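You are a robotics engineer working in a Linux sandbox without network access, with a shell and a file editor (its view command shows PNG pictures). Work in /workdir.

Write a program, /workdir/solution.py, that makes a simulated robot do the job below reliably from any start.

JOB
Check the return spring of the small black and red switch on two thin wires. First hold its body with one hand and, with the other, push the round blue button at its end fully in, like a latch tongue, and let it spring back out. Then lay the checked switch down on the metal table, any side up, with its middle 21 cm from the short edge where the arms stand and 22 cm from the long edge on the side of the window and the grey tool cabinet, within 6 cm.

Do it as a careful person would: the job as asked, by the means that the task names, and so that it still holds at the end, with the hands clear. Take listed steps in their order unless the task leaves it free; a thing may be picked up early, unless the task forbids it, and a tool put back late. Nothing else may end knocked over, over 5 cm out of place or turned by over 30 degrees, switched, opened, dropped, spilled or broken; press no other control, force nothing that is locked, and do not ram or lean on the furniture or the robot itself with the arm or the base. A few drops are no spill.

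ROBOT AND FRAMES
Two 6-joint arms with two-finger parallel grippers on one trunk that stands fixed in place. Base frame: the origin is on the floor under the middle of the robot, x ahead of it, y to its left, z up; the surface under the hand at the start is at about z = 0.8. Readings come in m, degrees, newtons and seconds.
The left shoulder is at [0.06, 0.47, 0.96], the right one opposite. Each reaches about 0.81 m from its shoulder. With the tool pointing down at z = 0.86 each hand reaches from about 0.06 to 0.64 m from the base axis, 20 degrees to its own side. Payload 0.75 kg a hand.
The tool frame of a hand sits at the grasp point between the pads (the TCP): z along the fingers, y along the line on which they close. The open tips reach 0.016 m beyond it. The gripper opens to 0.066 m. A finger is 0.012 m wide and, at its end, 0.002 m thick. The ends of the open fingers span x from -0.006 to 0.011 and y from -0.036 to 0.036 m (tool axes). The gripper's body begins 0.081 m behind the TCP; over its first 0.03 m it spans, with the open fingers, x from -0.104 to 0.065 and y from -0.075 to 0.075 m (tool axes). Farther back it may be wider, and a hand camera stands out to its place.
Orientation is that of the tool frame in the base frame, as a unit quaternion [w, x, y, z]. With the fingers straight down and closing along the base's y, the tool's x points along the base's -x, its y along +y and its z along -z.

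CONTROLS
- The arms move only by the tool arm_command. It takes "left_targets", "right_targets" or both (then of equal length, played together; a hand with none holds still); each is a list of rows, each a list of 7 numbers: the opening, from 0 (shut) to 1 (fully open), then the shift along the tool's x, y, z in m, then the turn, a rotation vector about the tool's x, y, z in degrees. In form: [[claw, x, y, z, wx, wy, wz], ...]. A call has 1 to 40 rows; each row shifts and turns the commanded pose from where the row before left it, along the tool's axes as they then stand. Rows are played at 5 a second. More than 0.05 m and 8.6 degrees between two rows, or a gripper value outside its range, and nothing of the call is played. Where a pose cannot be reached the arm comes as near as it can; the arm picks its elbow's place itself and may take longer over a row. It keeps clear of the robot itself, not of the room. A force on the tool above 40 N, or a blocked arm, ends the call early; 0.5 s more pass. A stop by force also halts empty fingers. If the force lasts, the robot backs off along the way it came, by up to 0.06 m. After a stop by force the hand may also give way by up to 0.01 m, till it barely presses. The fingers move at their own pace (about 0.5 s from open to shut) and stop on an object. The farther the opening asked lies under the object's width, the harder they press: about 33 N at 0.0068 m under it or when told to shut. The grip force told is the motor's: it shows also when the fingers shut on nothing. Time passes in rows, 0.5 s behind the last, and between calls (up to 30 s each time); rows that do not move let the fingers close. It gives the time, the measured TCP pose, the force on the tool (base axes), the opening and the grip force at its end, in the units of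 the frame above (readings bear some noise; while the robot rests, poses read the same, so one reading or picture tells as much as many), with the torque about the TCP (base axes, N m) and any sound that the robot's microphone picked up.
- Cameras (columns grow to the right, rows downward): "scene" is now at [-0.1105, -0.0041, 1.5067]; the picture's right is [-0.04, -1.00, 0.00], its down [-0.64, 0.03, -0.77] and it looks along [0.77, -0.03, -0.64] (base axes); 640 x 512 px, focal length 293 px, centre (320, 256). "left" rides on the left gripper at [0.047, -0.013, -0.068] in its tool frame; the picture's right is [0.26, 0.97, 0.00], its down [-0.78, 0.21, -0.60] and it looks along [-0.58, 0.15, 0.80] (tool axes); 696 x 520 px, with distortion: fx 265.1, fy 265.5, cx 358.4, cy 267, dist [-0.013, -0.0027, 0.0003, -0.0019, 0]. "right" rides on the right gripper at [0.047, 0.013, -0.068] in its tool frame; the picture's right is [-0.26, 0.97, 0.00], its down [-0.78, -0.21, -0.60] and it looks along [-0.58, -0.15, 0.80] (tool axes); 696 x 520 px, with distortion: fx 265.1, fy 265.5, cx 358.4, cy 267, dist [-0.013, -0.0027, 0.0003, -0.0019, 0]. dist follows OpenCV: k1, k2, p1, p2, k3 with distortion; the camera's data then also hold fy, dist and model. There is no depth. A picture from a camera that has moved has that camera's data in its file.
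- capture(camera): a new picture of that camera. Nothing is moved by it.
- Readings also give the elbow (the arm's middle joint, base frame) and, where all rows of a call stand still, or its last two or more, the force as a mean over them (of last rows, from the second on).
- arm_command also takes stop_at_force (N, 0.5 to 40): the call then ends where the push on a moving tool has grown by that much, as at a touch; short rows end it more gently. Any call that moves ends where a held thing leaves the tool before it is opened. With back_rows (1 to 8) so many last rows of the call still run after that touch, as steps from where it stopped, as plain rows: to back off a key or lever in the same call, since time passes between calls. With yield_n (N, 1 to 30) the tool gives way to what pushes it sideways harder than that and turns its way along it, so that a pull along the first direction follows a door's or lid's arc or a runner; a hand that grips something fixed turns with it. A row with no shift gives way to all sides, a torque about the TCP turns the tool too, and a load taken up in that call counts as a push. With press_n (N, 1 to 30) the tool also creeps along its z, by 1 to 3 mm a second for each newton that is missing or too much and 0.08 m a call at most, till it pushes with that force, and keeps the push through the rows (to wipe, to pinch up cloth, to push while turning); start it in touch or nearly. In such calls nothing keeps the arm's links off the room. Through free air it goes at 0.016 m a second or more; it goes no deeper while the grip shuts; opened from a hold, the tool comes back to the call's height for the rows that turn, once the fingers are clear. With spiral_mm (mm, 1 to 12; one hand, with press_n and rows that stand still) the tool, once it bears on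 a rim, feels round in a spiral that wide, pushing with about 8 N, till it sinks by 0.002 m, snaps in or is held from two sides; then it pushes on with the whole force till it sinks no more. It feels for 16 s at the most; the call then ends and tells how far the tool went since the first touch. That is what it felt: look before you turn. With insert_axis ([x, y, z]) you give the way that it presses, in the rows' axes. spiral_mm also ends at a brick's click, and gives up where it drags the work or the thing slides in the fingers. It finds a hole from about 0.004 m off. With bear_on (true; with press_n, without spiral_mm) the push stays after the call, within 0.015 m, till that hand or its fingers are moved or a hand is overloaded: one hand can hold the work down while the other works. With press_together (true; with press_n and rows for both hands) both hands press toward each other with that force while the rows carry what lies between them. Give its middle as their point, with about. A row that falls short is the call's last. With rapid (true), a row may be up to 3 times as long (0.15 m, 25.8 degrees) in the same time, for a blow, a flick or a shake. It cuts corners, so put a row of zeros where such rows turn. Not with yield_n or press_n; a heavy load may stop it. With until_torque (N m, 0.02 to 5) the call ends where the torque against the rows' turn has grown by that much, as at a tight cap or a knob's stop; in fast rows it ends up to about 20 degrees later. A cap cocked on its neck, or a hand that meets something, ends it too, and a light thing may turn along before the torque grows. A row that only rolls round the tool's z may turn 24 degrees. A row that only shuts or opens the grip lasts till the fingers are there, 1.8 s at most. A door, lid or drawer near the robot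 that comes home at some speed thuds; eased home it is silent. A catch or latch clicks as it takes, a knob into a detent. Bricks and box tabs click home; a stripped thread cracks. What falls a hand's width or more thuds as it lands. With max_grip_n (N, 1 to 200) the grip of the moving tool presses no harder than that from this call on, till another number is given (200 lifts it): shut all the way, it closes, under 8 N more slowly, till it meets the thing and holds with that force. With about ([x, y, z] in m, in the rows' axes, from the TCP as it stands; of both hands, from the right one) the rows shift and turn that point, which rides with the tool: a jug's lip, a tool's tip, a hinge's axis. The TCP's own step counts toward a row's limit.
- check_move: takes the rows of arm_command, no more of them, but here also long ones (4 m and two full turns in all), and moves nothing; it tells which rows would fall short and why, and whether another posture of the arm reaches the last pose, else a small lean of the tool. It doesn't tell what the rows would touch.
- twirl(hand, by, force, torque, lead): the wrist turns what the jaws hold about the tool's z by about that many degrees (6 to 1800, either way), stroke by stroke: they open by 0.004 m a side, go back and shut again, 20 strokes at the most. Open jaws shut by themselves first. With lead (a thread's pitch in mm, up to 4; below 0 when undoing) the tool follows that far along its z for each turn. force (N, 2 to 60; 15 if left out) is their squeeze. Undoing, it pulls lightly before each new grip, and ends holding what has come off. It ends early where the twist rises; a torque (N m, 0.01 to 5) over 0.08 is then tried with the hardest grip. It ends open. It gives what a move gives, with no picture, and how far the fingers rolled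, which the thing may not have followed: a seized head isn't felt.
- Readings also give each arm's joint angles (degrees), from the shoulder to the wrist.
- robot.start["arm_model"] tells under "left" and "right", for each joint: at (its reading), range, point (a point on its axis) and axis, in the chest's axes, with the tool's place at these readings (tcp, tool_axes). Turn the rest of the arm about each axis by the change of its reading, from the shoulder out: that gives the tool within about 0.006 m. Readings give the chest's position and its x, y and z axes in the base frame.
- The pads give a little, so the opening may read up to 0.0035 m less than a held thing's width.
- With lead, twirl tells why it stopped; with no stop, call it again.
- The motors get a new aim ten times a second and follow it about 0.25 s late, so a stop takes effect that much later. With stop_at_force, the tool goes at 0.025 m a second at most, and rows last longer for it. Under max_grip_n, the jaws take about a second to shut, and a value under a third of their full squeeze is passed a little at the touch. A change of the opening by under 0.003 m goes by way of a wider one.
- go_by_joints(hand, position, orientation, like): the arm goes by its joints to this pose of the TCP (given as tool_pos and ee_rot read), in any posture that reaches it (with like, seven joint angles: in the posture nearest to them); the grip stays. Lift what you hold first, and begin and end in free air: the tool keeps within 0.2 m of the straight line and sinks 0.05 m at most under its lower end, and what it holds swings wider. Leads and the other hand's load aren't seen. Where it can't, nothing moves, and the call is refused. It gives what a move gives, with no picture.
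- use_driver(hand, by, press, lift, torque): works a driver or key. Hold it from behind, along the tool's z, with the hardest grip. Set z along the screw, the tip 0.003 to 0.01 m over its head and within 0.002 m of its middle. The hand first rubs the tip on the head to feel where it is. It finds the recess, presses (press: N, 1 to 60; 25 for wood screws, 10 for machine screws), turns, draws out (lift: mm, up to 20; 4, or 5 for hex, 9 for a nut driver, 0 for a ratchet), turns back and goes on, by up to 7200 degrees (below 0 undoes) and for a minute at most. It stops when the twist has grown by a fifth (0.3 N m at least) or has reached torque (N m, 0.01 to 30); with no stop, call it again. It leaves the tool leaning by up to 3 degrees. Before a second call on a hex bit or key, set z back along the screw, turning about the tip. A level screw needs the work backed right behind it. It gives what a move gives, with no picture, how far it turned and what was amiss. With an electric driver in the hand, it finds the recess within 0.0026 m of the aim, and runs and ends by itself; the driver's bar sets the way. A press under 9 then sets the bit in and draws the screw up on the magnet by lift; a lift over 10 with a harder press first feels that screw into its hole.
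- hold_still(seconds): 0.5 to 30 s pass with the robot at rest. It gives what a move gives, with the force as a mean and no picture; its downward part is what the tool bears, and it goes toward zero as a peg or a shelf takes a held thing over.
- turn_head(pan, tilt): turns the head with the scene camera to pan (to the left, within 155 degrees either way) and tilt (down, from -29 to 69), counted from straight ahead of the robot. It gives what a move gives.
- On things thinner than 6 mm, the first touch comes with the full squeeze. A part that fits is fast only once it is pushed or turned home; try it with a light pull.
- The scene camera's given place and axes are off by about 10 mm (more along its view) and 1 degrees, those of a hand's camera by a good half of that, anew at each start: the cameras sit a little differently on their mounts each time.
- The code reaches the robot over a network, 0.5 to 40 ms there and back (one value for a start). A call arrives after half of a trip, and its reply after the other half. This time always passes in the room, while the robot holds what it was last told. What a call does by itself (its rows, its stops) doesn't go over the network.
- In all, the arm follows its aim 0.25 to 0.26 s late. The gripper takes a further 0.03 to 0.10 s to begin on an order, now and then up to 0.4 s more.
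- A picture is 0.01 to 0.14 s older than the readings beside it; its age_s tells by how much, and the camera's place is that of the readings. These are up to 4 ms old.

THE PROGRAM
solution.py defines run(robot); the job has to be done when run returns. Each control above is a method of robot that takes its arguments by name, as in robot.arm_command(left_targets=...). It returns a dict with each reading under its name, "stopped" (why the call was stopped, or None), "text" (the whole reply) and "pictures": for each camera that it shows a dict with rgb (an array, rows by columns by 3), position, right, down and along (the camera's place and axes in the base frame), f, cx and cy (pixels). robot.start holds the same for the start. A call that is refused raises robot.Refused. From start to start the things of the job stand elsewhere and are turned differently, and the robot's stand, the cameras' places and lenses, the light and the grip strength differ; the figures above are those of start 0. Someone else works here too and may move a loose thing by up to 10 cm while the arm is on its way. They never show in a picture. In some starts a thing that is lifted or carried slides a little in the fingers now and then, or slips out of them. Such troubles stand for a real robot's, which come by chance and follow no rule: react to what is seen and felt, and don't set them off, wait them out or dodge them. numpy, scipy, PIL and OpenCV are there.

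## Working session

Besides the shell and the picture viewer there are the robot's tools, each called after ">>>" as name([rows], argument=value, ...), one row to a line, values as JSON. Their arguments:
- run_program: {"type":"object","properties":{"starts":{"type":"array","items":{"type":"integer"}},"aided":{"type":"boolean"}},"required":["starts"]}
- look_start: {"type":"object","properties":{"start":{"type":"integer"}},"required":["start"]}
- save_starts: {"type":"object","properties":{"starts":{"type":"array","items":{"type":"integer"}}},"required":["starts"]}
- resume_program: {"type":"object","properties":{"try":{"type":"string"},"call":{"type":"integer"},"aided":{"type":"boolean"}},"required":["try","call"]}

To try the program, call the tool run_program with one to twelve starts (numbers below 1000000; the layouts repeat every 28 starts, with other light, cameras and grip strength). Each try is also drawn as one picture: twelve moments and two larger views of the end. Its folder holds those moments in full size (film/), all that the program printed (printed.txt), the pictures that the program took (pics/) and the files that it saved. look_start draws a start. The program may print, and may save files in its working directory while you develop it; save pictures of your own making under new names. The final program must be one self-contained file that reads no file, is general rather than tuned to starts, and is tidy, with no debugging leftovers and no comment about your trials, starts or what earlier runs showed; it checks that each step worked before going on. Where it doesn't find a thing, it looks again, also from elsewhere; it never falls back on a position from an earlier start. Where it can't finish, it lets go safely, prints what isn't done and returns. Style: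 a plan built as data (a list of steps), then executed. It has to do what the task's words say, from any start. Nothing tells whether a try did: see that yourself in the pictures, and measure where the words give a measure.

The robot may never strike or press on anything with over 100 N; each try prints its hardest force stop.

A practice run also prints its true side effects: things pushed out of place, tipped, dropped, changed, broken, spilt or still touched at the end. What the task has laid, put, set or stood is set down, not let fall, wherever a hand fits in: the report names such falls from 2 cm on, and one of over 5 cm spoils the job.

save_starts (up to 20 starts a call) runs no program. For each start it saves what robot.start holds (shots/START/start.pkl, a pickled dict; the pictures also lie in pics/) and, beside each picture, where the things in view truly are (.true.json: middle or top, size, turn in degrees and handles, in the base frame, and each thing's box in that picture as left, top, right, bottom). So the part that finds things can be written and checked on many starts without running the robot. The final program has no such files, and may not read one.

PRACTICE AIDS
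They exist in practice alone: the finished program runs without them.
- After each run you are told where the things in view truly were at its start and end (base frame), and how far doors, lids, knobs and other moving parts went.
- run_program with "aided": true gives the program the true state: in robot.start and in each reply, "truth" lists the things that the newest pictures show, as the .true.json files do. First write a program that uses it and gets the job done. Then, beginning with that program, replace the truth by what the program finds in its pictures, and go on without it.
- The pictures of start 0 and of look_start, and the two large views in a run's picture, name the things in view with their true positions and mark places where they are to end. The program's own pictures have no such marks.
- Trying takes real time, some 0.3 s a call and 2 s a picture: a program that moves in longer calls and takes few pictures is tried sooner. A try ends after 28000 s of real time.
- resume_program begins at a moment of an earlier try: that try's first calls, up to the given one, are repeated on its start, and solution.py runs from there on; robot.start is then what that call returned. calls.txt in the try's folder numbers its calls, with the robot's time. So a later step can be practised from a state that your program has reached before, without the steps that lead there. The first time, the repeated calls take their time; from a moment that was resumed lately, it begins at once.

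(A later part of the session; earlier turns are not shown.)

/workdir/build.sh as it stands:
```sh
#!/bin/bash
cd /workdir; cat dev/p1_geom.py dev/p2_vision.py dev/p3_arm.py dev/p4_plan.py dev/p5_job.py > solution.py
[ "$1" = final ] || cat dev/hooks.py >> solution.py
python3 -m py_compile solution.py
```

```bash
cd /workdir && cat dev/p5_job.py; cat dev/hooks.py
```

```text
# ---------------------------------------------------------------- the job

class Job:
    """What is known and done so far, and the actions that the steps of the plan are made of."""

    HEAD_POSES = [(0, 48), (12, 55), (-12, 42)]
    CLEAR_Z = TABLE_Z + 0.16

    def __init__(self, robot):
        self.rig = Rig(robot)
        self.head_mount = self.table = None
        self.errand = self.hold = None
        self.snagged = self.calibrated = self.checked = self.laid = self.confirmed = False
        self.lookouts = deque([partial(self.head_view, *pose) for pose in self.HEAD_POSES]
                              + [partial(self.hand_view, arm) for arm in self.rig.arms])

    @property
    def holder(self):
        return self.errand.grasp.arm

    @property
    def held(self):
        return self.errand is not None and self.errand.final and self.holder.holding

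    # Moving an empty hand

    def rise(self, arm):
        if arm.pose.p[2] < self.CLEAR_Z - 0.03:
            away = hovering(arm.pose)
            arm.move(away, away.shifted(Z * max(0, self.CLEAR_Z - away.p[2])))

    def park(self, arm):
        spot = Pose(arm.shoulder * [1, 1.06, 1] + [0.24, 0, 0.09], FINGERS_DOWN)
        if arm.pose.distance(spot) > 0.05:
            self.rise(arm)
            arm.swing(spot)

    def go_to(self, arm, goal):
        if not arm.pose.near(goal, 0.05, 25):
            self.rise(arm)
            away = backed(goal, 0.02)
            arm.swing(away.shifted(Z * max(0, self.CLEAR_Z - away.p[2])))
        arm.move(goal)

    def go_over_table(self, arm, along, height, lean=0):
        self.park(self.rig.other(arm))
        spot = self.table.spot(along, self.table.width / 2) + 0.1 * arm.shoulder * Y + height * Z
        self.go_to(arm, Pose(spot, turn(Y, lean) @ FINGERS_DOWN))

    # Looking

    def head_view(self, pan, tilt):
        for arm in self.rig.arms:
            self.park(arm)
        if not np.allclose(self.rig.reading["head pan, tilt"], [pan, tilt], atol=1):
            self.rig.call("turn_head", pan=pan, tilt=tilt)
            self.rig.call("hold_still", seconds=0.5)
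        return View(self.rig.picture("scene"), self.head_mount)

    def hand_view(self, arm):
        self.go_over_table(arm, 0.14, 0.24, -20)
        return arm.look()

    def survey(self):
        for pose in self.HEAD_POSES:
            table = find_table(self.head_view(*pose))
            if table:
                self.table = table
                return
        raise Trouble("the table's edges were not found")

    def calibrate(self):
        """Find how the cameras really sit, from how they see the open fingers over the table."""
        head_errors = []
        for arm in self.rig.arms:
            arm.set_opening(arm.FULL_OPENING)
            for along, lean in ((0.13, 0), (0.10, 10), (0.16, -10)):
                self.go_over_table(arm, along, 0.093, lean)
                arm.mount = find_mount(View(self.rig.picture(arm.name)), arm.pose, arm.opening)
                if arm.mount:
                    break
            else:
                raise Trouble(f"the {arm.name} camera does not show the fingers clearly")
            head_errors.append(find_head_error(View(self.rig.picture("scene")), arm.pose, arm.opening))
        head_errors = [error for error in head_errors if error is not None]
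        if head_errors:
            self.head_mount = Pose(np.zeros(3), turn(np.mean(head_errors, axis=0), 1))
        self.survey()
        self.calibrated = True

    def locate(self):
        """Where the switch lies, looking from one place after another until it is found."""
        for _ in range(len(self.lookouts)):
            sighting = find_switch(self.lookouts[0](), self.table.spot(*WIRE_OUTLET), 0.24)
            if sighting:
                return lying(sighting.pose.p, sighting.pose.yaw)
            self.lookouts.rotate(-1)
        raise Trouble("the switch was not found")

    def see_switch(self, arm, expected):
        sighting = find_switch(arm.look(), expected.p, 0.13)
        if sighting is None:
            self.lookouts.rotate(-1)
            raise Trouble("the switch is not where it was seen")
        return lying(sighting.pose.p, sighting.pose.yaw)

    def see_button(self, pusher, expected, spread):
        """The button's face and how deep it seems to sit; if it doesn't show, look again from farther back."""
        for _ in range(3):
            view = pusher.look()
            self.check_hold()
            face = find_button(view, expected, spread)
            if face:
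                return face, button_depth(view, face)
            pusher.move(backed(pusher.pose, 0.015), speed=0.05)
            spread = 20
        raise Trouble("the blue button was not found")

    # Taking, carrying and setting down

    def choose(self, switch):
        """The first errand, of those that lead on from here, that an arm can do."""
        wishes = [(place_errand, ANY_GRIPS) if self.checked else (check_errand, FIRM_GRIPS), (fetch_errand, ANY_GRIPS)]
        if self.snagged:
            wishes.insert(0, (place_errand if self.checked else fetch_errand, COLLAR_GRIPS))
        for plan_errand, grips in wishes:
            errand = plan_errand(self.rig, self.table, switch, grips)
            if errand:
                return errand
        self.lookouts.rotate(-1)
        raise Trouble("no hand can reach the switch")

    def straddle(self):
        """Bring a hand's open fingers round the switch's body, following the switch if it has moved."""
        switch = self.locate()
        self.errand = self.choose(switch)
        for _ in range(6):
            arm, grip = self.holder, self.errand.grasp.grip
            self.park(self.rig.other(arm))
            self.go_to(arm, hovering(switch @ grip))
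            seen = self.see_switch(arm, switch)
            if seen.near(switch, 0.012, 10):
                switch = seen
                arm.move(hovering(switch @ grip, 0.7 * HOVER), switch @ grip, speed=0.05)
                seen = self.see_switch(arm, switch)
                if seen.near(switch, 0.012, 12):
                    arm.settle(seen @ grip, 0.003)
                    if arm.pose.distance(seen @ grip) < 0.008:
                        return seen
                arm.move(hovering(arm.pose))
            if not seen.near(switch, 0.03, 20) or arm.strain(seen @ grip) == np.inf:
                self.errand = self.choose(seen)
            switch = seen
        raise Trouble("the fingers could not be set round the switch")

    def pick(self):
        switch = self.straddle()
        self.holder.set_opening(0, rests=3)
        self.hold, self.snagged = squared(switch.inverse() @ self.holder.pose), False
        least, most = (0.029, 0.042) if self.errand.check else (0.022, 0.055)
        if not least < self.holder.opening < most:
            self.holder.set_opening(self.holder.FULL_OPENING)
            raise Trouble("the fingers did not close squarely on the switch")

    def check_hold(self):
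        if not self.holder.holding:
            raise Trouble("the switch slipped out of the fingers")

    def carry(self, switch):
        """Carry the switch low, on its short wires, yet with it and the hand clear of the table."""
        arm, goal = self.holder, switch @ self.hold
        outline = np.vstack([self.hold.inner(PART_POINTS), HAND_CORNERS])
        lifted = arm.pose.shifted(Z * max(0, goal.p[2] - arm.pose.p[2]))
        way = [pose.shifted(Z * max(0, TABLE_Z + 0.025 - pose.outer(outline)[:, 2].min()))
               for pose in arm.between(lifted, goal, 4)[:-1]]
        arm.move(lifted, *way, goal, speed=0.06)
        self.check_hold()
        if (arm.pose.p - goal.p) @ unit((self.table.spot(*WIRE_OUTLET) - goal.p) * [1, 1, 0]) > 0.014:
            raise Snag("the wires hold the switch back")

    def lower(self, rest):
        """Lower the switch till the table bears it, and only then let go."""
        arm, goal = self.holder, rest @ self.hold
        arm.move(goal.shifted(-0.004 * Z), speed=0.04, free=False)
        for _ in range(3):
            height = arm.pose.p[2]
            if height < goal.p[2] + 0.002 or arm.press(-0.005 * Z) or arm.pose.p[2] > height - 0.001:
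                break
        arm.set_opening(arm.FULL_OPENING, rests=2)
        self.rise(arm)

    def set_down(self, rest):
        self.carry(rest.shifted(CARRY_HEIGHT * Z))
        self.lower(rest)

    def take_hold(self):
        """Grip the switch's body; if it lies too awkwardly for that, first bring it to a better spot."""
        for _ in range(3):
            self.pick()
            if self.errand.final:
                return
            self.set_down(self.errand.rest)
        raise Trouble("the switch could not be brought to where a hand can hold it firmly")

    # Checking the spring

    def aim(self, pusher, face):
        """Bring the shut fingertips close before the middle of the button."""
        for gap, spread in [(0.025, 1)] + [(0.011, 1)] * 4:
            pusher.settle(pushing_tool(face, gap), 0.0015)
            face, _ = self.see_button(pusher, face, spread)
            tip = face.inner(pusher.pose.outer(FINGERTIP))
            if np.hypot(*tip[:2]) < 0.0025 and tip[2] > -0.014:
                return face
        raise Trouble("the fingertips could not be set before the button")

    def push_home(self, pusher, face):
        """Push until the button has clicked and then sinks no more. Tells whether it did."""
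        inward, steps_past_click = face.R[:, 2], 0
        pusher.move(pushing_tool(face, 0), speed=0.02, free=False)
        clicked = self.rig.heard("click")
        for _ in range(9):
            before = (pusher.pose.p - self.holder.pose.p) @ inward
            stopped = pusher.press(0.005 * inward)
            self.check_hold()
            sunk = (pusher.pose.p - self.holder.pose.p) @ inward - before
            steps_past_click += clicked
            clicked = clicked or self.rig.heard("click")
            if stopped or steps_past_click >= 2 and sunk < 0.0007:
                break
        return steps_past_click >= 2

    def check_spring(self):
        """Push the button fully in with the other hand, draw back, and see that it has come out again."""
        pusher = self.rig.other(self.holder)
        pusher.set_opening(0)
        self.carry(self.errand.check)
        face = button_face(self.holder.pose @ self.hold.inverse())
        try:
            self.go_to(pusher, watching_tool(face, pusher))
            for _ in range(3):
                face, _ = self.see_button(pusher, face, 10)
                if pusher.strain(pushing_tool(face, 0)) == np.inf:
                    raise Trouble("the switch sits askew in the fingers")
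                pusher.settle(watching_tool(face, pusher), 0.006)
                face, depth_before = self.see_button(pusher, face, 5)
                face = self.aim(pusher, face)
                pushed = self.push_home(pusher, face)
                pusher.move(pushing_tool(face, 0.02), watching_tool(face, pusher), speed=0.05, free=False)
                face, depth_after = self.see_button(pusher, face, 0.5)
                if pushed and depth_after - depth_before < 0.6 * BUTTON_TRAVEL:
                    self.checked = True
                    return
            raise Trouble("the button did not spring back" if pushed else "the button did not go fully in")
        finally:
            self.park(pusher)
            pusher.set_opening(pusher.FULL_OPENING)

    # Finishing

    def lay_down(self):
        """Set the switch down at its place, or as near to it as its wires let it go."""
        try:
            self.set_down(self.errand.rest)
        except Snag as snag:
            self.let_go(snag)
        self.laid = True

    def confirm(self):
        miss = np.linalg.norm(self.table.edge_distances(self.locate().p) - PLACE)
        if miss > 0.6 * PLACE_TOLERANCE:
            self.laid = False
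            raise Trouble(f"the switch lies {100 * miss:.0f} cm from its place")
        for arm in self.rig.arms:
            self.park(arm)
        self.confirmed = True

    def let_go(self, trouble):
        """Set the switch down if it is held, open both hands and take them clear."""
        self.snagged |= isinstance(trouble, Snag)
        troubles = suppress(Trouble, self.rig.robot.Refused)
        for arm in sorted(self.rig.arms, key=lambda arm: arm.holding):
            if arm.holding:
                rest = nearest_rest(self.table, arm, self.hold, self.checked)
                with troubles:
                    self.carry(rest.shifted(0.02 * Z))
                with troubles:
                    self.check_hold()
                    self.lower(rest)
            with troubles:
                arm.set_opening(arm.FULL_OPENING, rests=2)
                self.park(arm)


# ---------------------------------------------------------------- the plan

Step = namedtuple("Step", "what act done")

PLAN = [
    Step("find the table", Job.survey, lambda job: job.table is not None),
    Step("calibrate the cameras", Job.calibrate, lambda job: job.calibrated),
    Step("hold the switch's body", Job.take_hold, lambda job: job.held or job.laid),
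    Step("push the blue button in and let it spring back", Job.check_spring, lambda job: job.checked),
    Step("lay the switch at its place", Job.lay_down, lambda job: job.laid),
    Step("see it lie there with the hands clear", Job.confirm, lambda job: job.confirmed),
]
ATTEMPTS = 10


def run(robot):
    """Carry out the plan; after any trouble, let go and take up the steps that are still open."""
    job = Job(robot)
    for _ in range(ATTEMPTS):
        try:
            for step in PLAN:
                if not step.done(job):
                    step.act(job)
        except (Trouble, robot.Refused) as trouble:
            print(f"Could not {step.what}: {trouble}.")
            job.let_go(trouble)
        else:
            print("Done: the button went fully in and sprang back, and the switch lies at its place.")
            return
    print("Not done: " + "; ".join(step.what for step in PLAN if not step.done(job)) + ".")


# ================= development hooks =================
import pickle as _pk, traceback as _tb, time as _time
np.set_printoptions(precision=1, suppress=True, linewidth=220)
_L = open('log.txt', 'w'); _S = {'truth': {}, 'n': 0, 'rec': []}
def _log(*a): print(*a, file=_L, flush=True)
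def _fmt(p): return f"{1000*p.p} yaw {p.yaw:.0f} pitch {np.degrees(np.arcsin(p.R[2,0])):.0f} roll {np.degrees(np.arctan2(p.R[2,1],p.R[2,2])):.0f}"
_call = Rig.call
def _c(self, control, **a):
    r = _call(self, control, **a); _S['n'] += 1
    T = {t['name']: t for t in r.get('truth', [])}; _S['truth'] = T
    h = a.get('hand') or ('left' if 'left_targets' in a else 'right' if 'right_targets' in a else None)
    o = f"{_S['n']:3d} {r.get('t','')} {control[:7]} {h or a.get('camera','')}"
    if h: o += f" n{len(a.get(h+'_targets',[]))} {1000*np.array(r[h+'_tool_pos'])} F{np.round(r[h+'_contact_force'])} o{1000*r[h+'_opening']:.1f}"
    if h and _S.get('both'):
        g = 'left' if h == 'right' else 'right'; o += f" | {1000*np.array(r[g+'_tool_pos'])} F{np.round(r[g+'_contact_force'])} o{1000*r[g+'_opening']:.1f}"
    if r.get('stopped'): o += " STOP " + r['stopped'].replace('stopped in ', '').replace('the force on the tool passed its limit at ', '').split('(the read')[0][:70]
    o += ''.join(' ' + l for l in r['text'].split('\n') if 'sound' in l or 'heard' in l)
    t = T.get('panel push button'); b = T.get('blue button')
    if t: o += f" T{[int(round(1000*x)) for x in t['centre']]} {t['yaw']:.0f} {t['tilt']}"
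    if b: o += f" B{b['now']}"
    _log(o); return r
Rig.call = _c
_V = View.__init__
def _v(self, picture, mount=None): _V(self, picture, mount); self.n = _S['n']
View.__init__ = _v
def _plain(x):
    if isinstance(x, Pose): return ('pose', x.p, x.R)
    if isinstance(x, View): return ('view', x.n, cv2.imencode('.png', np.uint8(x.rgb))[1], x.camera.p, x.camera.R, x.focal, x.centre, x.dist, cv2.imencode('.png', np.uint8(x.usable))[1])
    if isinstance(x, Sighting): return ('sight', x.score, x.pose.p, x.pose.R)
    if isinstance(x, Table): return None
    return x
def _wrap(name, show, keep=False):
    f = globals()[name]
    def g(*a, **k):
        t0 = _time.time(); r = f(*a, **k)
        _log('    #', name, 'None' if r is None else show(r, *a), f'({_time.time()-t0:.1f}s)')
        if keep: _S['rec'].append((name, [_plain(x) for x in a], _plain(r), _S['truth']))
        return r
    globals()[name] = g
def _desc(e, rig, table, sw, *a):
    g = e.grasp; flip = g.grip.R[1, 1] < 0; a = Rotation.from_matrix(g.grip.R @ FINGERS_DOWN @ turn(Z, 180 * flip)).as_euler('ZXY', degrees=True)
    o = f"{g.arm.name} flip{int(flip)} lean {-a[2]:.0f} roll {a[1]:.0f} skew {a[0]:.0f} cost {g.cost:.1f}/{e.cost:.1f}{' COLLAR' if a[0] is COLLAR_GRIPS else ''} d {np.linalg.norm(g.arm.wrist(sw@g.grip)):.3f} j7 " + '>'.join(f'{g.arm.joints(p@g.grip)[5]:.0f}' for p in (sw, e.check, e.rest) if p)
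    return o + (f" check {_fmt(e.check)}" if e.check else '') + f" rest {_fmt(e.rest)}"
def _btn(r, view, exp, *a):
    b = _S['truth'].get('blue button')
    return f"{1000*r.p} moved {1000*exp.inner(r.p)} turned {exp.turn_to(r)}" + (f" true {1000*r.inner(b['handles'][0])} {np.degrees(np.array(b['axis'])@r.R)[:2]}" if b else '')
_wrap('find_table', lambda r, *a: f"{_fmt(r.corner)} w {r.width:.3f}", True)
_wrap('find_mount', lambda r, *a: f"{1000*r.p} {Rotation.from_matrix(r.R).as_rotvec(degrees=True)}", True)
_wrap('find_head_error', lambda r, *a: f"{r}", True)
_wrap('find_switch', lambda r, *a: f"{r.score:.2f} {_fmt(r.pose)}", True)
_wrap('find_button', _btn, True)
_wrap('button_depth', lambda r, *a: f'{1000*r:.1f}')
for _n in ('check_errand', 'fetch_errand', 'place_errand'):
    if _n in globals(): _wrap(_n, _desc)
def _step(name):
    f = getattr(Job, name)
    def g(self, *a, **k):
        _log('==', name); _S['both'] = name in ('push_home',); return f(self, *a, **k)
    setattr(Job, name, g)
for _n in ('pick', 'push_home', 'aim', 'set_down', 'carry', 'let_go', 'confirm', 'check_spring'):
    if hasattr(Job, _n): _step(_n)
_mv = Arm.move
def _m(self, *goals, **k):
    r = _mv(self, *goals, **k); _log('      err', 1000 * (self.pose.p - goals[-1].p), f'{self.pose.angle(goals[-1]):.1f}', 'lead', self.aim - self.joints(self.pose)); return r
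Arm.move = _m
_print = print
def print(*a, **k):
    _print(*a, **k)
    if 'file' not in k: _log('PRINT', *a)
_run = run
def run(robot):
    try: _run(robot)
    except Exception: _log(_tb.format_exc()); print(_tb.format_exc()[-300:])
    _pk.dump(_S['rec'], open('rec.pkl', 'wb'))
```

```bash
cd /workdir && cat dev/p2_vision.py
```

```text
# ---------------------------------------------------------------- pictures

class View:
    """A picture with its camera. For a hand camera, mount corrects the camera's given pose."""

    def __init__(self, picture, mount=None):
        self.rgb = np.asarray(picture["rgb"], np.float32)
        self.camera = Pose(picture["position"], axes_along(picture["along"], picture["right"]))
        if mount is not None:
            self.camera = self.camera @ mount
        self.focal = np.array([picture["f"], picture.get("fy", picture["f"])])
        self.centre = np.array([picture["cx"], picture["cy"]])
        self.dist = np.asarray(picture.get("dist", np.zeros(5)), float)
        self.usable = np.ones(self.rgb.shape[:2], np.float32)

    def lens(self, local):
        """Pixels of points given in the camera's axes; what lies behind it falls far outside."""
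        x, y = np.moveaxis(np.clip(local[..., :2] / np.maximum(local[..., 2:], 1e-6), -2, 2), -1, 0)
        k1, k2, p1, p2, k3 = self.dist
        r2 = x * x + y * y
        radial = 1 + r2 * (k1 + r2 * (k2 + r2 * k3))
        bent = np.stack([x * radial + 2 * p1 * x * y + p2 * (r2 + 2 * x * x),
                         y * radial + 2 * p2 * x * y + p1 * (r2 + 2 * y * y)], -1)
        return bent * self.focal + self.centre

    def pixels(self, points):
        return self.lens(self.camera.inner(points))

    def rays(self, pixels):
        flat = (pixels - self.centre) / self.focal
        for _ in range(4):
            flat += (pixels - self.lens(np.insert(flat, 2, 1, axis=1))) / self.focal
        return np.insert(flat, 2, 1, axis=1) @ self.camera.R.T

    def sample(self, grid):
        """Colours seen at a 2-D grid of points, and whether each point is in clear view."""
        at = self.pixels(grid).astype(np.float32)
        return (cv2.remap(self.rgb, at, None, cv2.INTER_LINEAR),
                cv2.remap(self.usable, at, None, cv2.INTER_LINEAR) > 0.99)


def soft_step(value, width):
    return 0.5 + 0.5 * np.tanh(value / width)


def brightness(rgb):
    return np.log(rgb.mean(-1) + 10)


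def redness(rgb):
    r, g, b = np.moveaxis(rgb, -1, 0)
    return (r - g - 0.5 * np.maximum(g - b, 0)) / (r + g + b + 30)


def blueness(rgb):
    r, g, b = np.moveaxis(rgb, -1, 0)
    return (b - g - 0.5 * np.maximum(g - r, 0)) / (r + g + b + 30)


def colour_shares(rgb, seen):
    """How black, red and blue each pixel is (0 to 1), in a patch that is mostly table."""
    light = brightness(rgb)
    darkest, table = np.percentile(light[seen] if seen.any() else light, [0.5, 60])
    red = soft_step(redness(rgb) - 0.09, 0.04)
    blue = soft_step(blueness(rgb) - 0.17, 0.05)
    limit = min(darkest + 0.55 * (table - darkest), table - 0.4)
    return soft_step(limit - light, 0.3) * (1 - red) * (1 - blue), red, blue


def level_grid(xs, ys, z):
    x, y = np.meshgrid(xs, ys, indexing="ij")
    return np.stack([x, y, np.full_like(x, z)], -1)


def read_at(image, pixels):
    return ndimage.map_coordinates(image, [pixels[..., 1], pixels[..., 0]], order=1, mode="nearest")


# ---------------------------------------------------------------- seeing the table

class Table(namedtuple("Table", "corner width")):
    """The table top; corner is its near left one, with x along the long edge."""

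    def spot(self, from_near, from_left):
        return self.corner.outer([from_near, -from_left, AXIS_Z - TABLE_Z])

    def edge_distances(self, points):
        return self.corner.inner(points)[..., :2] * [1, -1]


def find_table(view):
    """The bright table top against the dark floor, from its near, left and right edges."""
    xs, ys = np.arange(0.1, 0.75, 0.003), np.arange(-0.8, 0.8, 0.003)
    rgb, seen = view.sample(level_grid(xs, ys, TABLE_Z))
    light = brightness(rgb)
    floor, top = np.percentile(light[seen], [20, 85])
    bright = ndimage.binary_closing(seen & (light > (floor + top) / 2), np.ones((3, 7)))
    labels, count = ndimage.label(ndimage.binary_opening(ndimage.binary_fill_holes(bright),
                                                         np.ones((21, 21))))
    if not count:
        return None
    area = labels == 1 + np.argmax(np.bincount(labels.ravel())[1:])
    rows = np.flatnonzero(area.sum(1) > 0.7 * area.sum(1).max())[10:80]
    columns = np.flatnonzero(area.sum(0) > 0.5 * area.sum(0).max())[10:-10]
    if len(rows) < 40 or len(columns) < 100:
        return None
    near = np.column_stack([xs[area[:, columns].argmax(0)], ys[columns]])
    right = np.column_stack([xs[rows], ys[area[rows].argmax(1)]])
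    left = np.column_stack([xs[rows], ys[::-1][area[rows, ::-1].argmax(1)]])
    R = turn(Z, -np.degrees(np.arctan(stats.siegelslopes(near[:, 0], near[:, 1])[0])))
    edges = [near @ R[:2, 0], left @ R[:2, 1], right @ R[:2, 1]]
    if max(stats.median_abs_deviation(edge) for edge in edges) > 0.006:
        return None
    near, left, right = map(np.median, edges)
    return Table(Pose(R @ [near, left, TABLE_Z], R), left - right)


# ---------------------------------------------------------------- seeing the fingers

def finger_outline(side, opening):
    """Straight edges (from, to; tool frame) of a finger as its hand's camera sees it."""
    edges = np.array([[[-15.2, 3.9, -24.0], [-1.9, 0.3, 13.0]],
                      [[1.1, 0.0, 16.0], [6.9, 0.0, 16.0]],
                      [[9.5, 3.5, 13.0], [15.2, 14.4, -14.0]]]) / 1000
    return (edges + Y * opening / 2) * [1, side, 1]


def find_mount(view, tool, opening):
    """How the hand camera really sits, from where it sees the open fingers against the table."""
    spans = [(a, b, side) for side in (-1, 1) for a, b in finger_outline(side, opening)]
    points = np.concatenate([np.linspace(a, b, 10) for a, b, _ in spans])
    ahead = points + np.repeat([side * 1e-4 * unit(b - a) for a, b, side in spans], 10, 0)
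    points, ahead = view.camera.inner(tool.outer(points)), view.camera.inner(tool.outer(ahead))
    grey = cv2.GaussianBlur(view.rgb.mean(-1), (0, 0), 0.7)
    light = np.log(grey + 10)

    def outline(place):
        at = view.lens(place(points))
        along = view.lens(place(ahead)) - at
        return at, along[..., ::-1] * [1, -1] / np.linalg.norm(along, axis=-1, keepdims=True)

    def as_pose(error):
        return Pose(error[:3], turn(error[3:], 1))

    shifts = np.mgrid[-16:17:1.5, -16:17:1.5, -16:17:2].reshape(3, -1).T / 1000
    at, out = outline(lambda local: local - shifts[:, None])
    contrast = np.clip(read_at(light, at + 5 * out) - read_at(light, at - 5 * out), -1, 0.7)
    error = np.r_[shifts[contrast.mean(1).argmax()], 0, 0, 0]
    spread = np.array([0.005] * 3 + [0.4] * 3)
    for reach in (7, 4, 3):
        at, out = outline(as_pose(error).inner)
        line = at + np.linspace(-reach, reach, 61)[:, None, None] * out
        rise = read_at(grey, line + out) - read_at(grey, line - out)
        found, sharp = line[rise.argmax(0), np.arange(len(at))], rise.max(0) > 12

        def misfit(error):
            return ((found - outline(as_pose(error).inner)[0]) * out).sum(1)

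        error = optimize.least_squares(lambda e: np.r_[2 * misfit(e) * sharp, e / spread], error,
                                       loss="soft_l1", x_scale=spread).x
    matched = (sharp & (np.abs(misfit(error)) < 1.5)).reshape(2, -1).mean(1)
    return as_pose(error) if matched.min() > 0.65 else None


def find_head_error(view, tool, opening):
    """By how much the head camera is turned (about its own axes), from where it sees the open fingers."""
    back = np.linspace(0.004, 0.05, 10)
    stem = FINGERTIP + Y * opening / 2 - np.outer(back, Z)
    flare = np.outer(back, Y)
    on_finger = stem + 0.001 * Y + 0.25 * flare
    beside = np.concatenate([stem - 0.007 * Y, stem + 0.01 * Y + 0.4 * flare,
                             stem[0] + np.outer(0.016 + 0.2 * back, Z)])
    shifts = np.mgrid[-22:22.1:0.5, -22:22.1:0.5].reshape(2, -1).T
    light = brightness(view.rgb)

    def light_at(points):
        at = view.pixels(tool.outer(np.concatenate([points, points * [1, -1, 1]])))
        return read_at(light, at + shifts[:, None]).mean(1)

    contrast = light_at(beside) - light_at(on_finger)
    right, down = np.degrees(shifts[contrast.argmax()] / view.focal)
    return np.array([down, -right, 0]) if contrast.max() > 0.4 else None


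def hide_fingers(view, tool, opening):
    for side in (-1, 1):
        lower, tip, upper = view.pixels(tool.outer(finger_outline(side, opening)))
        shape = np.int32([lower[1] + 900 * unit(lower[0] - lower[1]),
                          tip[0] + 0.4 * (tip[0] - tip[1]), tip[1] + 0.4 * (tip[1] - tip[0]),
                          upper[0] + 900 * unit(upper[1] - upper[0])])
        cv2.fillPoly(view.usable, [shape], 0)
        cv2.polylines(view.usable, [shape], True, 0, 9)


# ---------------------------------------------------------------- seeing the switch

BLACK, RED, BLUE, STEEL = 1, 2, 3, 4


def block(colour, *spans_mm):
    return colour, np.array(list(product(*spans_mm))) / 1000


def drum(colour, span_mm, radius_mm):
    return colour, np.array([[x, radius_mm * np.cos(a), radius_mm * np.sin(a)]
                             for x in span_mm for a in np.arange(20) * np.pi / 10]) / 1000


SIDE_TAB = 0
SWITCH_PARTS = [
    block(RED, (-14, -6), (-18.5, -16.5), (-10.5, 5)),
    block(RED, (-36, -9), (-6.5, 20), (2, 18)),
    block(BLACK, (-34.5, -9), (-16.5, 16.5), (-16.5, 1)),
    block(BLACK, (-24, -9), (-16.5, -6.5), (1, 10)),
    block(BLACK, (-9, 5), (-15.5, 18), (-16.5, 17)),
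    block(BLACK, (5, 13), (-15.5, 15.5), (-15.5, 15.5)),
    block(STEEL, (13, 14), (-16.5, 16.5), (-16.5, 16.5)),
    drum(BLACK, (14, 25.5), 13.8),
    drum(STEEL, (25.5, 38.8), 14.5),
    drum(BLUE, (38.8, 39.5), 1000 * BUTTON_RADIUS),
]
PART_POINTS = np.concatenate([points for _, points in SWITCH_PARTS])
PART_STARTS = np.cumsum([0] + [len(points) for _, points in SWITCH_PARTS])
PART_LOW = np.array([points.min(0) for _, points in SWITCH_PARTS])
PART_HIGH = np.array([points.max(0) for _, points in SWITCH_PARTS])

Sighting = namedtuple("Sighting", "score pose")


class Patch:
    """An undistorted close-up around a point, against which poses of the switch are scored."""

    def __init__(self, view, point, grain):
        sight = point - view.camera.p
        self.camera = Pose(view.camera.p, axes_along(sight, view.camera.R[:, 0]))
        self.range, self.grain, self.half = np.linalg.norm(sight), grain, int(0.075 / grain)
        across = np.arange(-self.half, self.half + 1) * grain
        rgb, self.seen = view.sample(self.camera.outer(level_grid(across, across, self.range).swapaxes(0, 1)))
        black, red, blue = colour_shares(rgb, self.seen)
        self.black, self.red, self.blue, coloured = black, red, blue, red + blue
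        gains = np.stack([np.zeros_like(black), 2 * black + 0.5 * coloured - 1,
                          2.5 * red + 0.8 * black - 1, 3 * blue + 0.5 * black - 1,
                          -0.3 * black - coloured])
        self.area = 0.06 * 0.034 / grain ** 2
        self.gains = (gains * self.seen / self.area).astype(np.float32).ravel()
        self.index = np.arange(black.size, dtype=np.int32).reshape(black.shape)
        light = cv2.GaussianBlur(brightness(rgb), (0, 0), 0.8)
        blur = max(grain, self.range / view.focal[0])
        clear = ndimage.binary_erosion(self.seen, iterations=2)
        self.edges = [(np.tanh(np.abs(np.gradient(light, axis=axis)) * blur / grain / 0.08) - 0.3)
                      * clear * 0.003 / grain / self.area for axis in (0, 1)]
        self.spectra = self.spectrum([*self.gains.reshape(gains.shape)[1:], *self.edges])

    def spectrum(self, layers):
        return fft.rfft2(np.float32(layers), [2 * fft.next_fast_len(int(1.25 * self.half))] * 2)

    def draw(self, pose):
        """The switch's colours by pixel. Its parts are stacked along x, and painted from the farthest on."""
        local = self.camera.inner(pose.outer(PART_POINTS))
        at = local[:, :2] / np.maximum(local[:, 2:], 0.01) * (self.range / self.grain) + self.half
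        at = np.int32(16 * at)
        eye = np.maximum(pose.inner(self.camera.p), [-0.02, -np.inf, -np.inf])
        gaps = np.abs(eye - np.clip(eye, PART_LOW, PART_HIGH)) @ [1000, 1, 1]
        gaps[SIDE_TAB] = 0 if eye[1] < PART_HIGH[SIDE_TAB, 1] else np.inf
        labels = np.zeros(self.seen.shape, np.int32)
        for part in np.argsort(-gaps):
            hull = cv2.convexHull(at[PART_STARTS[part]:PART_STARTS[part + 1]])
            cv2.fillConvexPoly(labels, hull, SWITCH_PARTS[part][0], cv2.LINE_8, 4)
        return labels

    def score(self, pose):
        labels = self.draw(pose)
        return float(self.gains[labels * labels.size + self.index].sum()
                     + self.edges[0][1:][labels[1:] != labels[:-1]].sum()
                     + self.edges[1][:, 1:][labels[:, 1:] != labels[:, :-1]].sum())

    def best_slide(self, pose):
        """The pose slid over the table to where its picture matches best, of all shifts at once."""
        labels = self.draw(pose)
        layers = ([labels == colour for colour in (BLACK, RED, BLUE, STEEL)]
                  + [labels != np.roll(labels, 1, axis) for axis in (0, 1)])
        scores = fft.irfft2((self.spectra * self.spectrum(layers).conj()).sum(0))
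        shifts = np.arange(-self.half // 2, self.half // 2 + 1)
        local = self.camera.inner(pose.p)
        rays = (local / local[2] + level_grid(shifts, shifts, 0) * self.grain / self.range) @ self.camera.R.T
        places = self.camera.p + rays * (AXIS_Z - self.camera.p[2]) / np.minimum(rays[..., 2:], -0.01)
        within = np.linalg.norm(places - self.camera.outer(self.range * Z), axis=2) < 0.07
        best = np.where(within, scores[np.ix_(shifts, shifts)].T, -np.inf).argmax()
        return Pose(places.reshape(-1, 3)[best], pose.R)

    def sighting(self, pose):
        """The pose with a score that compares between patches: per area, with some colour, and table all round."""
        labels = self.draw(pose)
        gap = ndimage.distance_transform_edt(labels == 0) * self.grain
        ring = (gap > 0.005) & (gap < 0.015) & self.seen
        clutter = self.black[ring].mean() if ring.any() else 1
        labels *= self.seen
        area = max(np.isin(labels, (BLACK, RED, BLUE)).sum(), 0.6 * self.area)
        coloured = (self.red[labels == RED].sum() + self.blue[labels == BLUE].sum()) / area
        return Sighting(self.score(pose) * self.area / area + min(3 * coloured, 0.3) - clutter, pose)


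def climb(score, place, size, rounds):
    """Local search for the best-scoring pose; place maps size numbers near 0 to a pose."""
    simplex = np.vstack([np.zeros(size), np.eye(size)]) - 0.25
    best = optimize.minimize(lambda v: -score(place(v)), np.zeros(size), method="Nelder-Mead",
                             options=dict(initial_simplex=simplex, maxfev=rounds, xatol=0.03, fatol=0.003))
    return Sighting(-best.fun, place(best.x))


def best_few(sightings, count):
    return sorted(sightings, key=lambda sighting: -sighting.score)[:count]


def fit_lying(view, point):
    """Poses of a switch lying flat near the point, over every heading and side, best first."""
    patch = Patch(view, point, 0.0015)

    def slide(start):
        return lambda v: Pose(start.p + [0.005 * v[0], 0.005 * v[1], 0], turn(Z, 10 * v[2]) @ start.R)

    rough = []
    for yaw, roll in product(range(0, 360, 15), range(0, 360, 90)):
        pose = patch.best_slide(patch.best_slide(Pose(point, turn(Z, yaw) @ turn(X, roll))))
        rough.append(Sighting(patch.score(pose), pose))
    fine = [climb(patch.score, slide(pose), 3, 60) for _, pose in best_few(rough, 16)]
    return [pose for _, pose in best_few(fine, 16) if np.linalg.norm(pose.p - point) < 0.08]


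def fit_close(view, start):
    """Refine a pose in all six freedoms, since a hand camera's given pose is some degrees off."""
    patch = Patch(view, start.p, 0.0008)
    slack = 0.006 + 0.06 * np.linalg.norm((start.p - view.camera.p)[:2])
    upright = start.R[2]

    def score(pose):
        tilt = np.degrees(np.linalg.norm(pose.R[2] - upright))
        return patch.score(pose) - 0.015 * ((pose.p[2] - AXIS_Z) / slack) ** 2 - 0.015 * (tilt / 6) ** 2

    def float_about(pose, step):
        return lambda v: Pose(pose.p + patch.camera.R @ (step * v[:3] * [0.003, 0.003, 0.08 * patch.range]),
                              turn(v[3:], 6 * step) @ pose.R)

    sighting = climb(score, float_about(start, 1.0), 6, 200)
    return climb(score, float_about(sighting.pose, 0.6), 6, 200)


def dark_spots(view, around, radius):
    """Where something black, red or blue and about as big as the switch lies on the table."""
    across = np.arange(-radius, radius, 0.002)
    grid = level_grid(around[0] + across, around[1] + across, AXIS_Z)
    rgb, seen = view.sample(grid)
    seen &= np.hypot(*np.meshgrid(across, across)) < radius
    if seen.sum() < 1000:
        return []
    marked = sum(colour_shares(rgb, seen)) * seen
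    density = cv2.GaussianBlur(marked, (0, 0), 7) - cv2.GaussianBlur(marked, (0, 0), 20)
    peaks = np.argwhere((density == ndimage.maximum_filter(density, 21)) & (density > 0.2) & seen)
    return [grid[tuple(peak)] for peak in sorted(peaks, key=lambda peak: -density[tuple(peak)])[:3]]


def find_switch(view, around, radius):
    """The best sighting of the switch lying on the table near a point, or None."""
    sightings = []
    for spot in dark_spots(view, around, radius):
        poses = []
        for pose in fit_lying(view, spot):
            if all(pose.angle(other) > 25 for other in poses):
                poses.append(pose)
        if np.linalg.norm(spot - view.camera.p) < 0.3:
            poses = [pose for _, pose in best_few([fit_close(view, start) for start in poses[:4]], 1)]
        sightings += [Patch(view, pose.p, 0.001).sighting(pose) for pose in poses[:1]]
    globals().get("DBG", []).append(sightings)
    sightings = [sighting for sighting in sightings if sighting.score > 0.5]
    return best_few(sightings, 1)[0] if sightings else None


# ---------------------------------------------------------------- seeing the blue button

def button_rim(view, expected):
    """Pixels on the visible rim of the blue disc nearest to an expected point, or None."""
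    blue = blueness(cv2.GaussianBlur(view.rgb, (0, 0), 0.8))
    radius = BUTTON_RADIUS * view.focal[0] / np.linalg.norm(expected - view.camera.p)
    marked = ndimage.binary_opening((blue > 0.12) & (view.usable > 0), iterations=2)
    _, labels, sizes, middles = cv2.connectedComponentsWithStats(np.uint8(ndimage.binary_fill_holes(marked)))
    share = sizes[:, cv2.CC_STAT_AREA] / (np.pi * radius ** 2)
    off = np.where((share > 0.2) & (share < 2.5), np.linalg.norm(middles - view.pixels(expected), axis=1), np.inf)
    if off.min() > 4 * radius:
        return None
    angles = np.radians(np.arange(0, 360, 4))
    rays = np.column_stack([np.cos(angles), np.sin(angles)])
    lines = middles[off.argmin()] + np.arange(0, 2.5 * radius, 0.1)[:, None, None] * rays
    # Glare fades the blue gently, while at the rim it ends sharply.
    fall = -ndimage.gaussian_filter1d(read_at(blue * view.usable, lines), 8, axis=0, order=1)
    beyond = read_at(ndimage.distance_transform_edt(labels != off.argmin()), lines)
    rim = lines[(fall * (beyond < 0.5 * radius)).argmax(0), np.arange(len(rays))]
    rim = rim[read_at(cv2.erode(view.usable, np.ones((5, 5))), rim) > 0.99]
    return rim if len(rim) > 30 else None


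def on_face(view, rays, face):
    """Where rays of a view meet the plane of the button's face, in the face's axes."""
    eye, ways = face.inner(view.camera.p), rays @ face.R
    return eye - ways * eye[2] / ways[:, 2:]


def find_button(view, expected, spread):
    """The button's face (z points into the switch) fitted to its rim; spread is how unsure its direction is."""
    rim = button_rim(view, expected.p)
    if rim is None:
        return None
    rays = view.rays(rim)

    def face(v):
        return Pose(expected.p + v[:3] / 1000, expected.R @ turn([v[3], v[4], 0], 1))

    def misfit(v):
        return (np.linalg.norm(on_face(view, rays, face(v)), axis=1) - BUTTON_RADIUS) / 0.0003

    first = np.r_[1000 * expected.R @ on_face(view, rays, expected).mean(0), 0, 0]
    fit = optimize.least_squares(lambda v: np.r_[misfit(v), np.tile(v[3:] / spread, 4)], first,
                                 loss="soft_l1", diff_step=None).x
    return face(fit) if np.mean(np.abs(misfit(fit)) < 2) > 0.65 else None


def button_depth(view, face):
    """How deep the button seems to sit: seen aslant, its collar hides the near side of a sunk disc."""
    rim = on_face(view, view.rays(button_rim(view, face.p)), face)
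    eye = face.inner(view.camera.p)
    toward = unit(eye * [1, 1, 0])
    hidden = np.ptp(rim @ np.cross(Z, toward)) - np.ptp(rim @ toward)
    return hidden * abs(eye[2]) / (eye @ toward)
```

```bash
cd /workdir && ./build.sh && cat st.sh lg.sh && ls runs 2>/dev/null | tail; ls
```

```text
#!/bin/bash
# brief per-run digest
for d in /workdir/runs/$1*; do echo "--- $(basename $d)"; python3 - $d <<'P'
import sys,re
L=[re.sub(r' +',' ',l.strip()) for l in open(sys.argv[1]+'/log.txt')]
o=[];mx=0
for l in L:
    if '_errand' in l and 'None' not in l: o.append('\n  '+re.sub(r' (check|rest) \[.*','',l[2:]).replace('_errand',''))
    elif 'find_switch' in l: m=re.search(r'find_switch (\S+) \[([^\]]*)\]',l); o.append(f"{m[1]}(z{float(m[2].split()[2])-817:+.0f})" if m else 'NONE')
    elif 'button_depth' in l and abs(float(l.split()[2]))<5: o.append('d'+l.split()[2])
    elif 'find_button None' in l: o.append('BNONE')
    elif 'find_mount None' in l or 'head_error None' in l or 'table None' in l: o.append(l.split()[1]+'NONE')
    elif l=='== push_home': o.append('PUSH')
    elif 'STOP' in l: o.append('STOP@'+l.split()[0]+':'+l.split('STOP')[1][:50])
    elif 'heard' in l: o.append('<'+re.search(r'heard: (\S+)',l)[1]+'@'+l.split()[0]+'>')
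    elif l.startswith('PRINT C'): o.append('TROUBLE')
    m=re.search(r' F\[([^\]]*)\]',l)
    if m: mx=max(mx,sum(float(x)**2 for x in m[1].split())**.5)
print(' '.join(o),f'Fmax {mx:.0f}')
P
done
#!/bin/bash
# lg.sh RUN [from-regex] [to-regex]
sed -n "/${2:-== pick}/,/${3:-zzzz}/p" /workdir/runs/$1/log.txt | sed 's/  */ /g; s/\. / /g; s/arm_com //; s/\[ /[/g; s/ \]/]/g; s/\.\]/]/g' | grep -v " capture " | cut -c1-${W:-170}
007_start0
007_start15
007_start17
007_start3
007_start6
008_start14
008_start15
008_start3
008_start7
008_start8
__pycache__
build.sh
crop.py
dev
lg.sh
mont.py
pics
runs
shots
solution.py
st.sh
start0
summ.py
v
zoom.py
```

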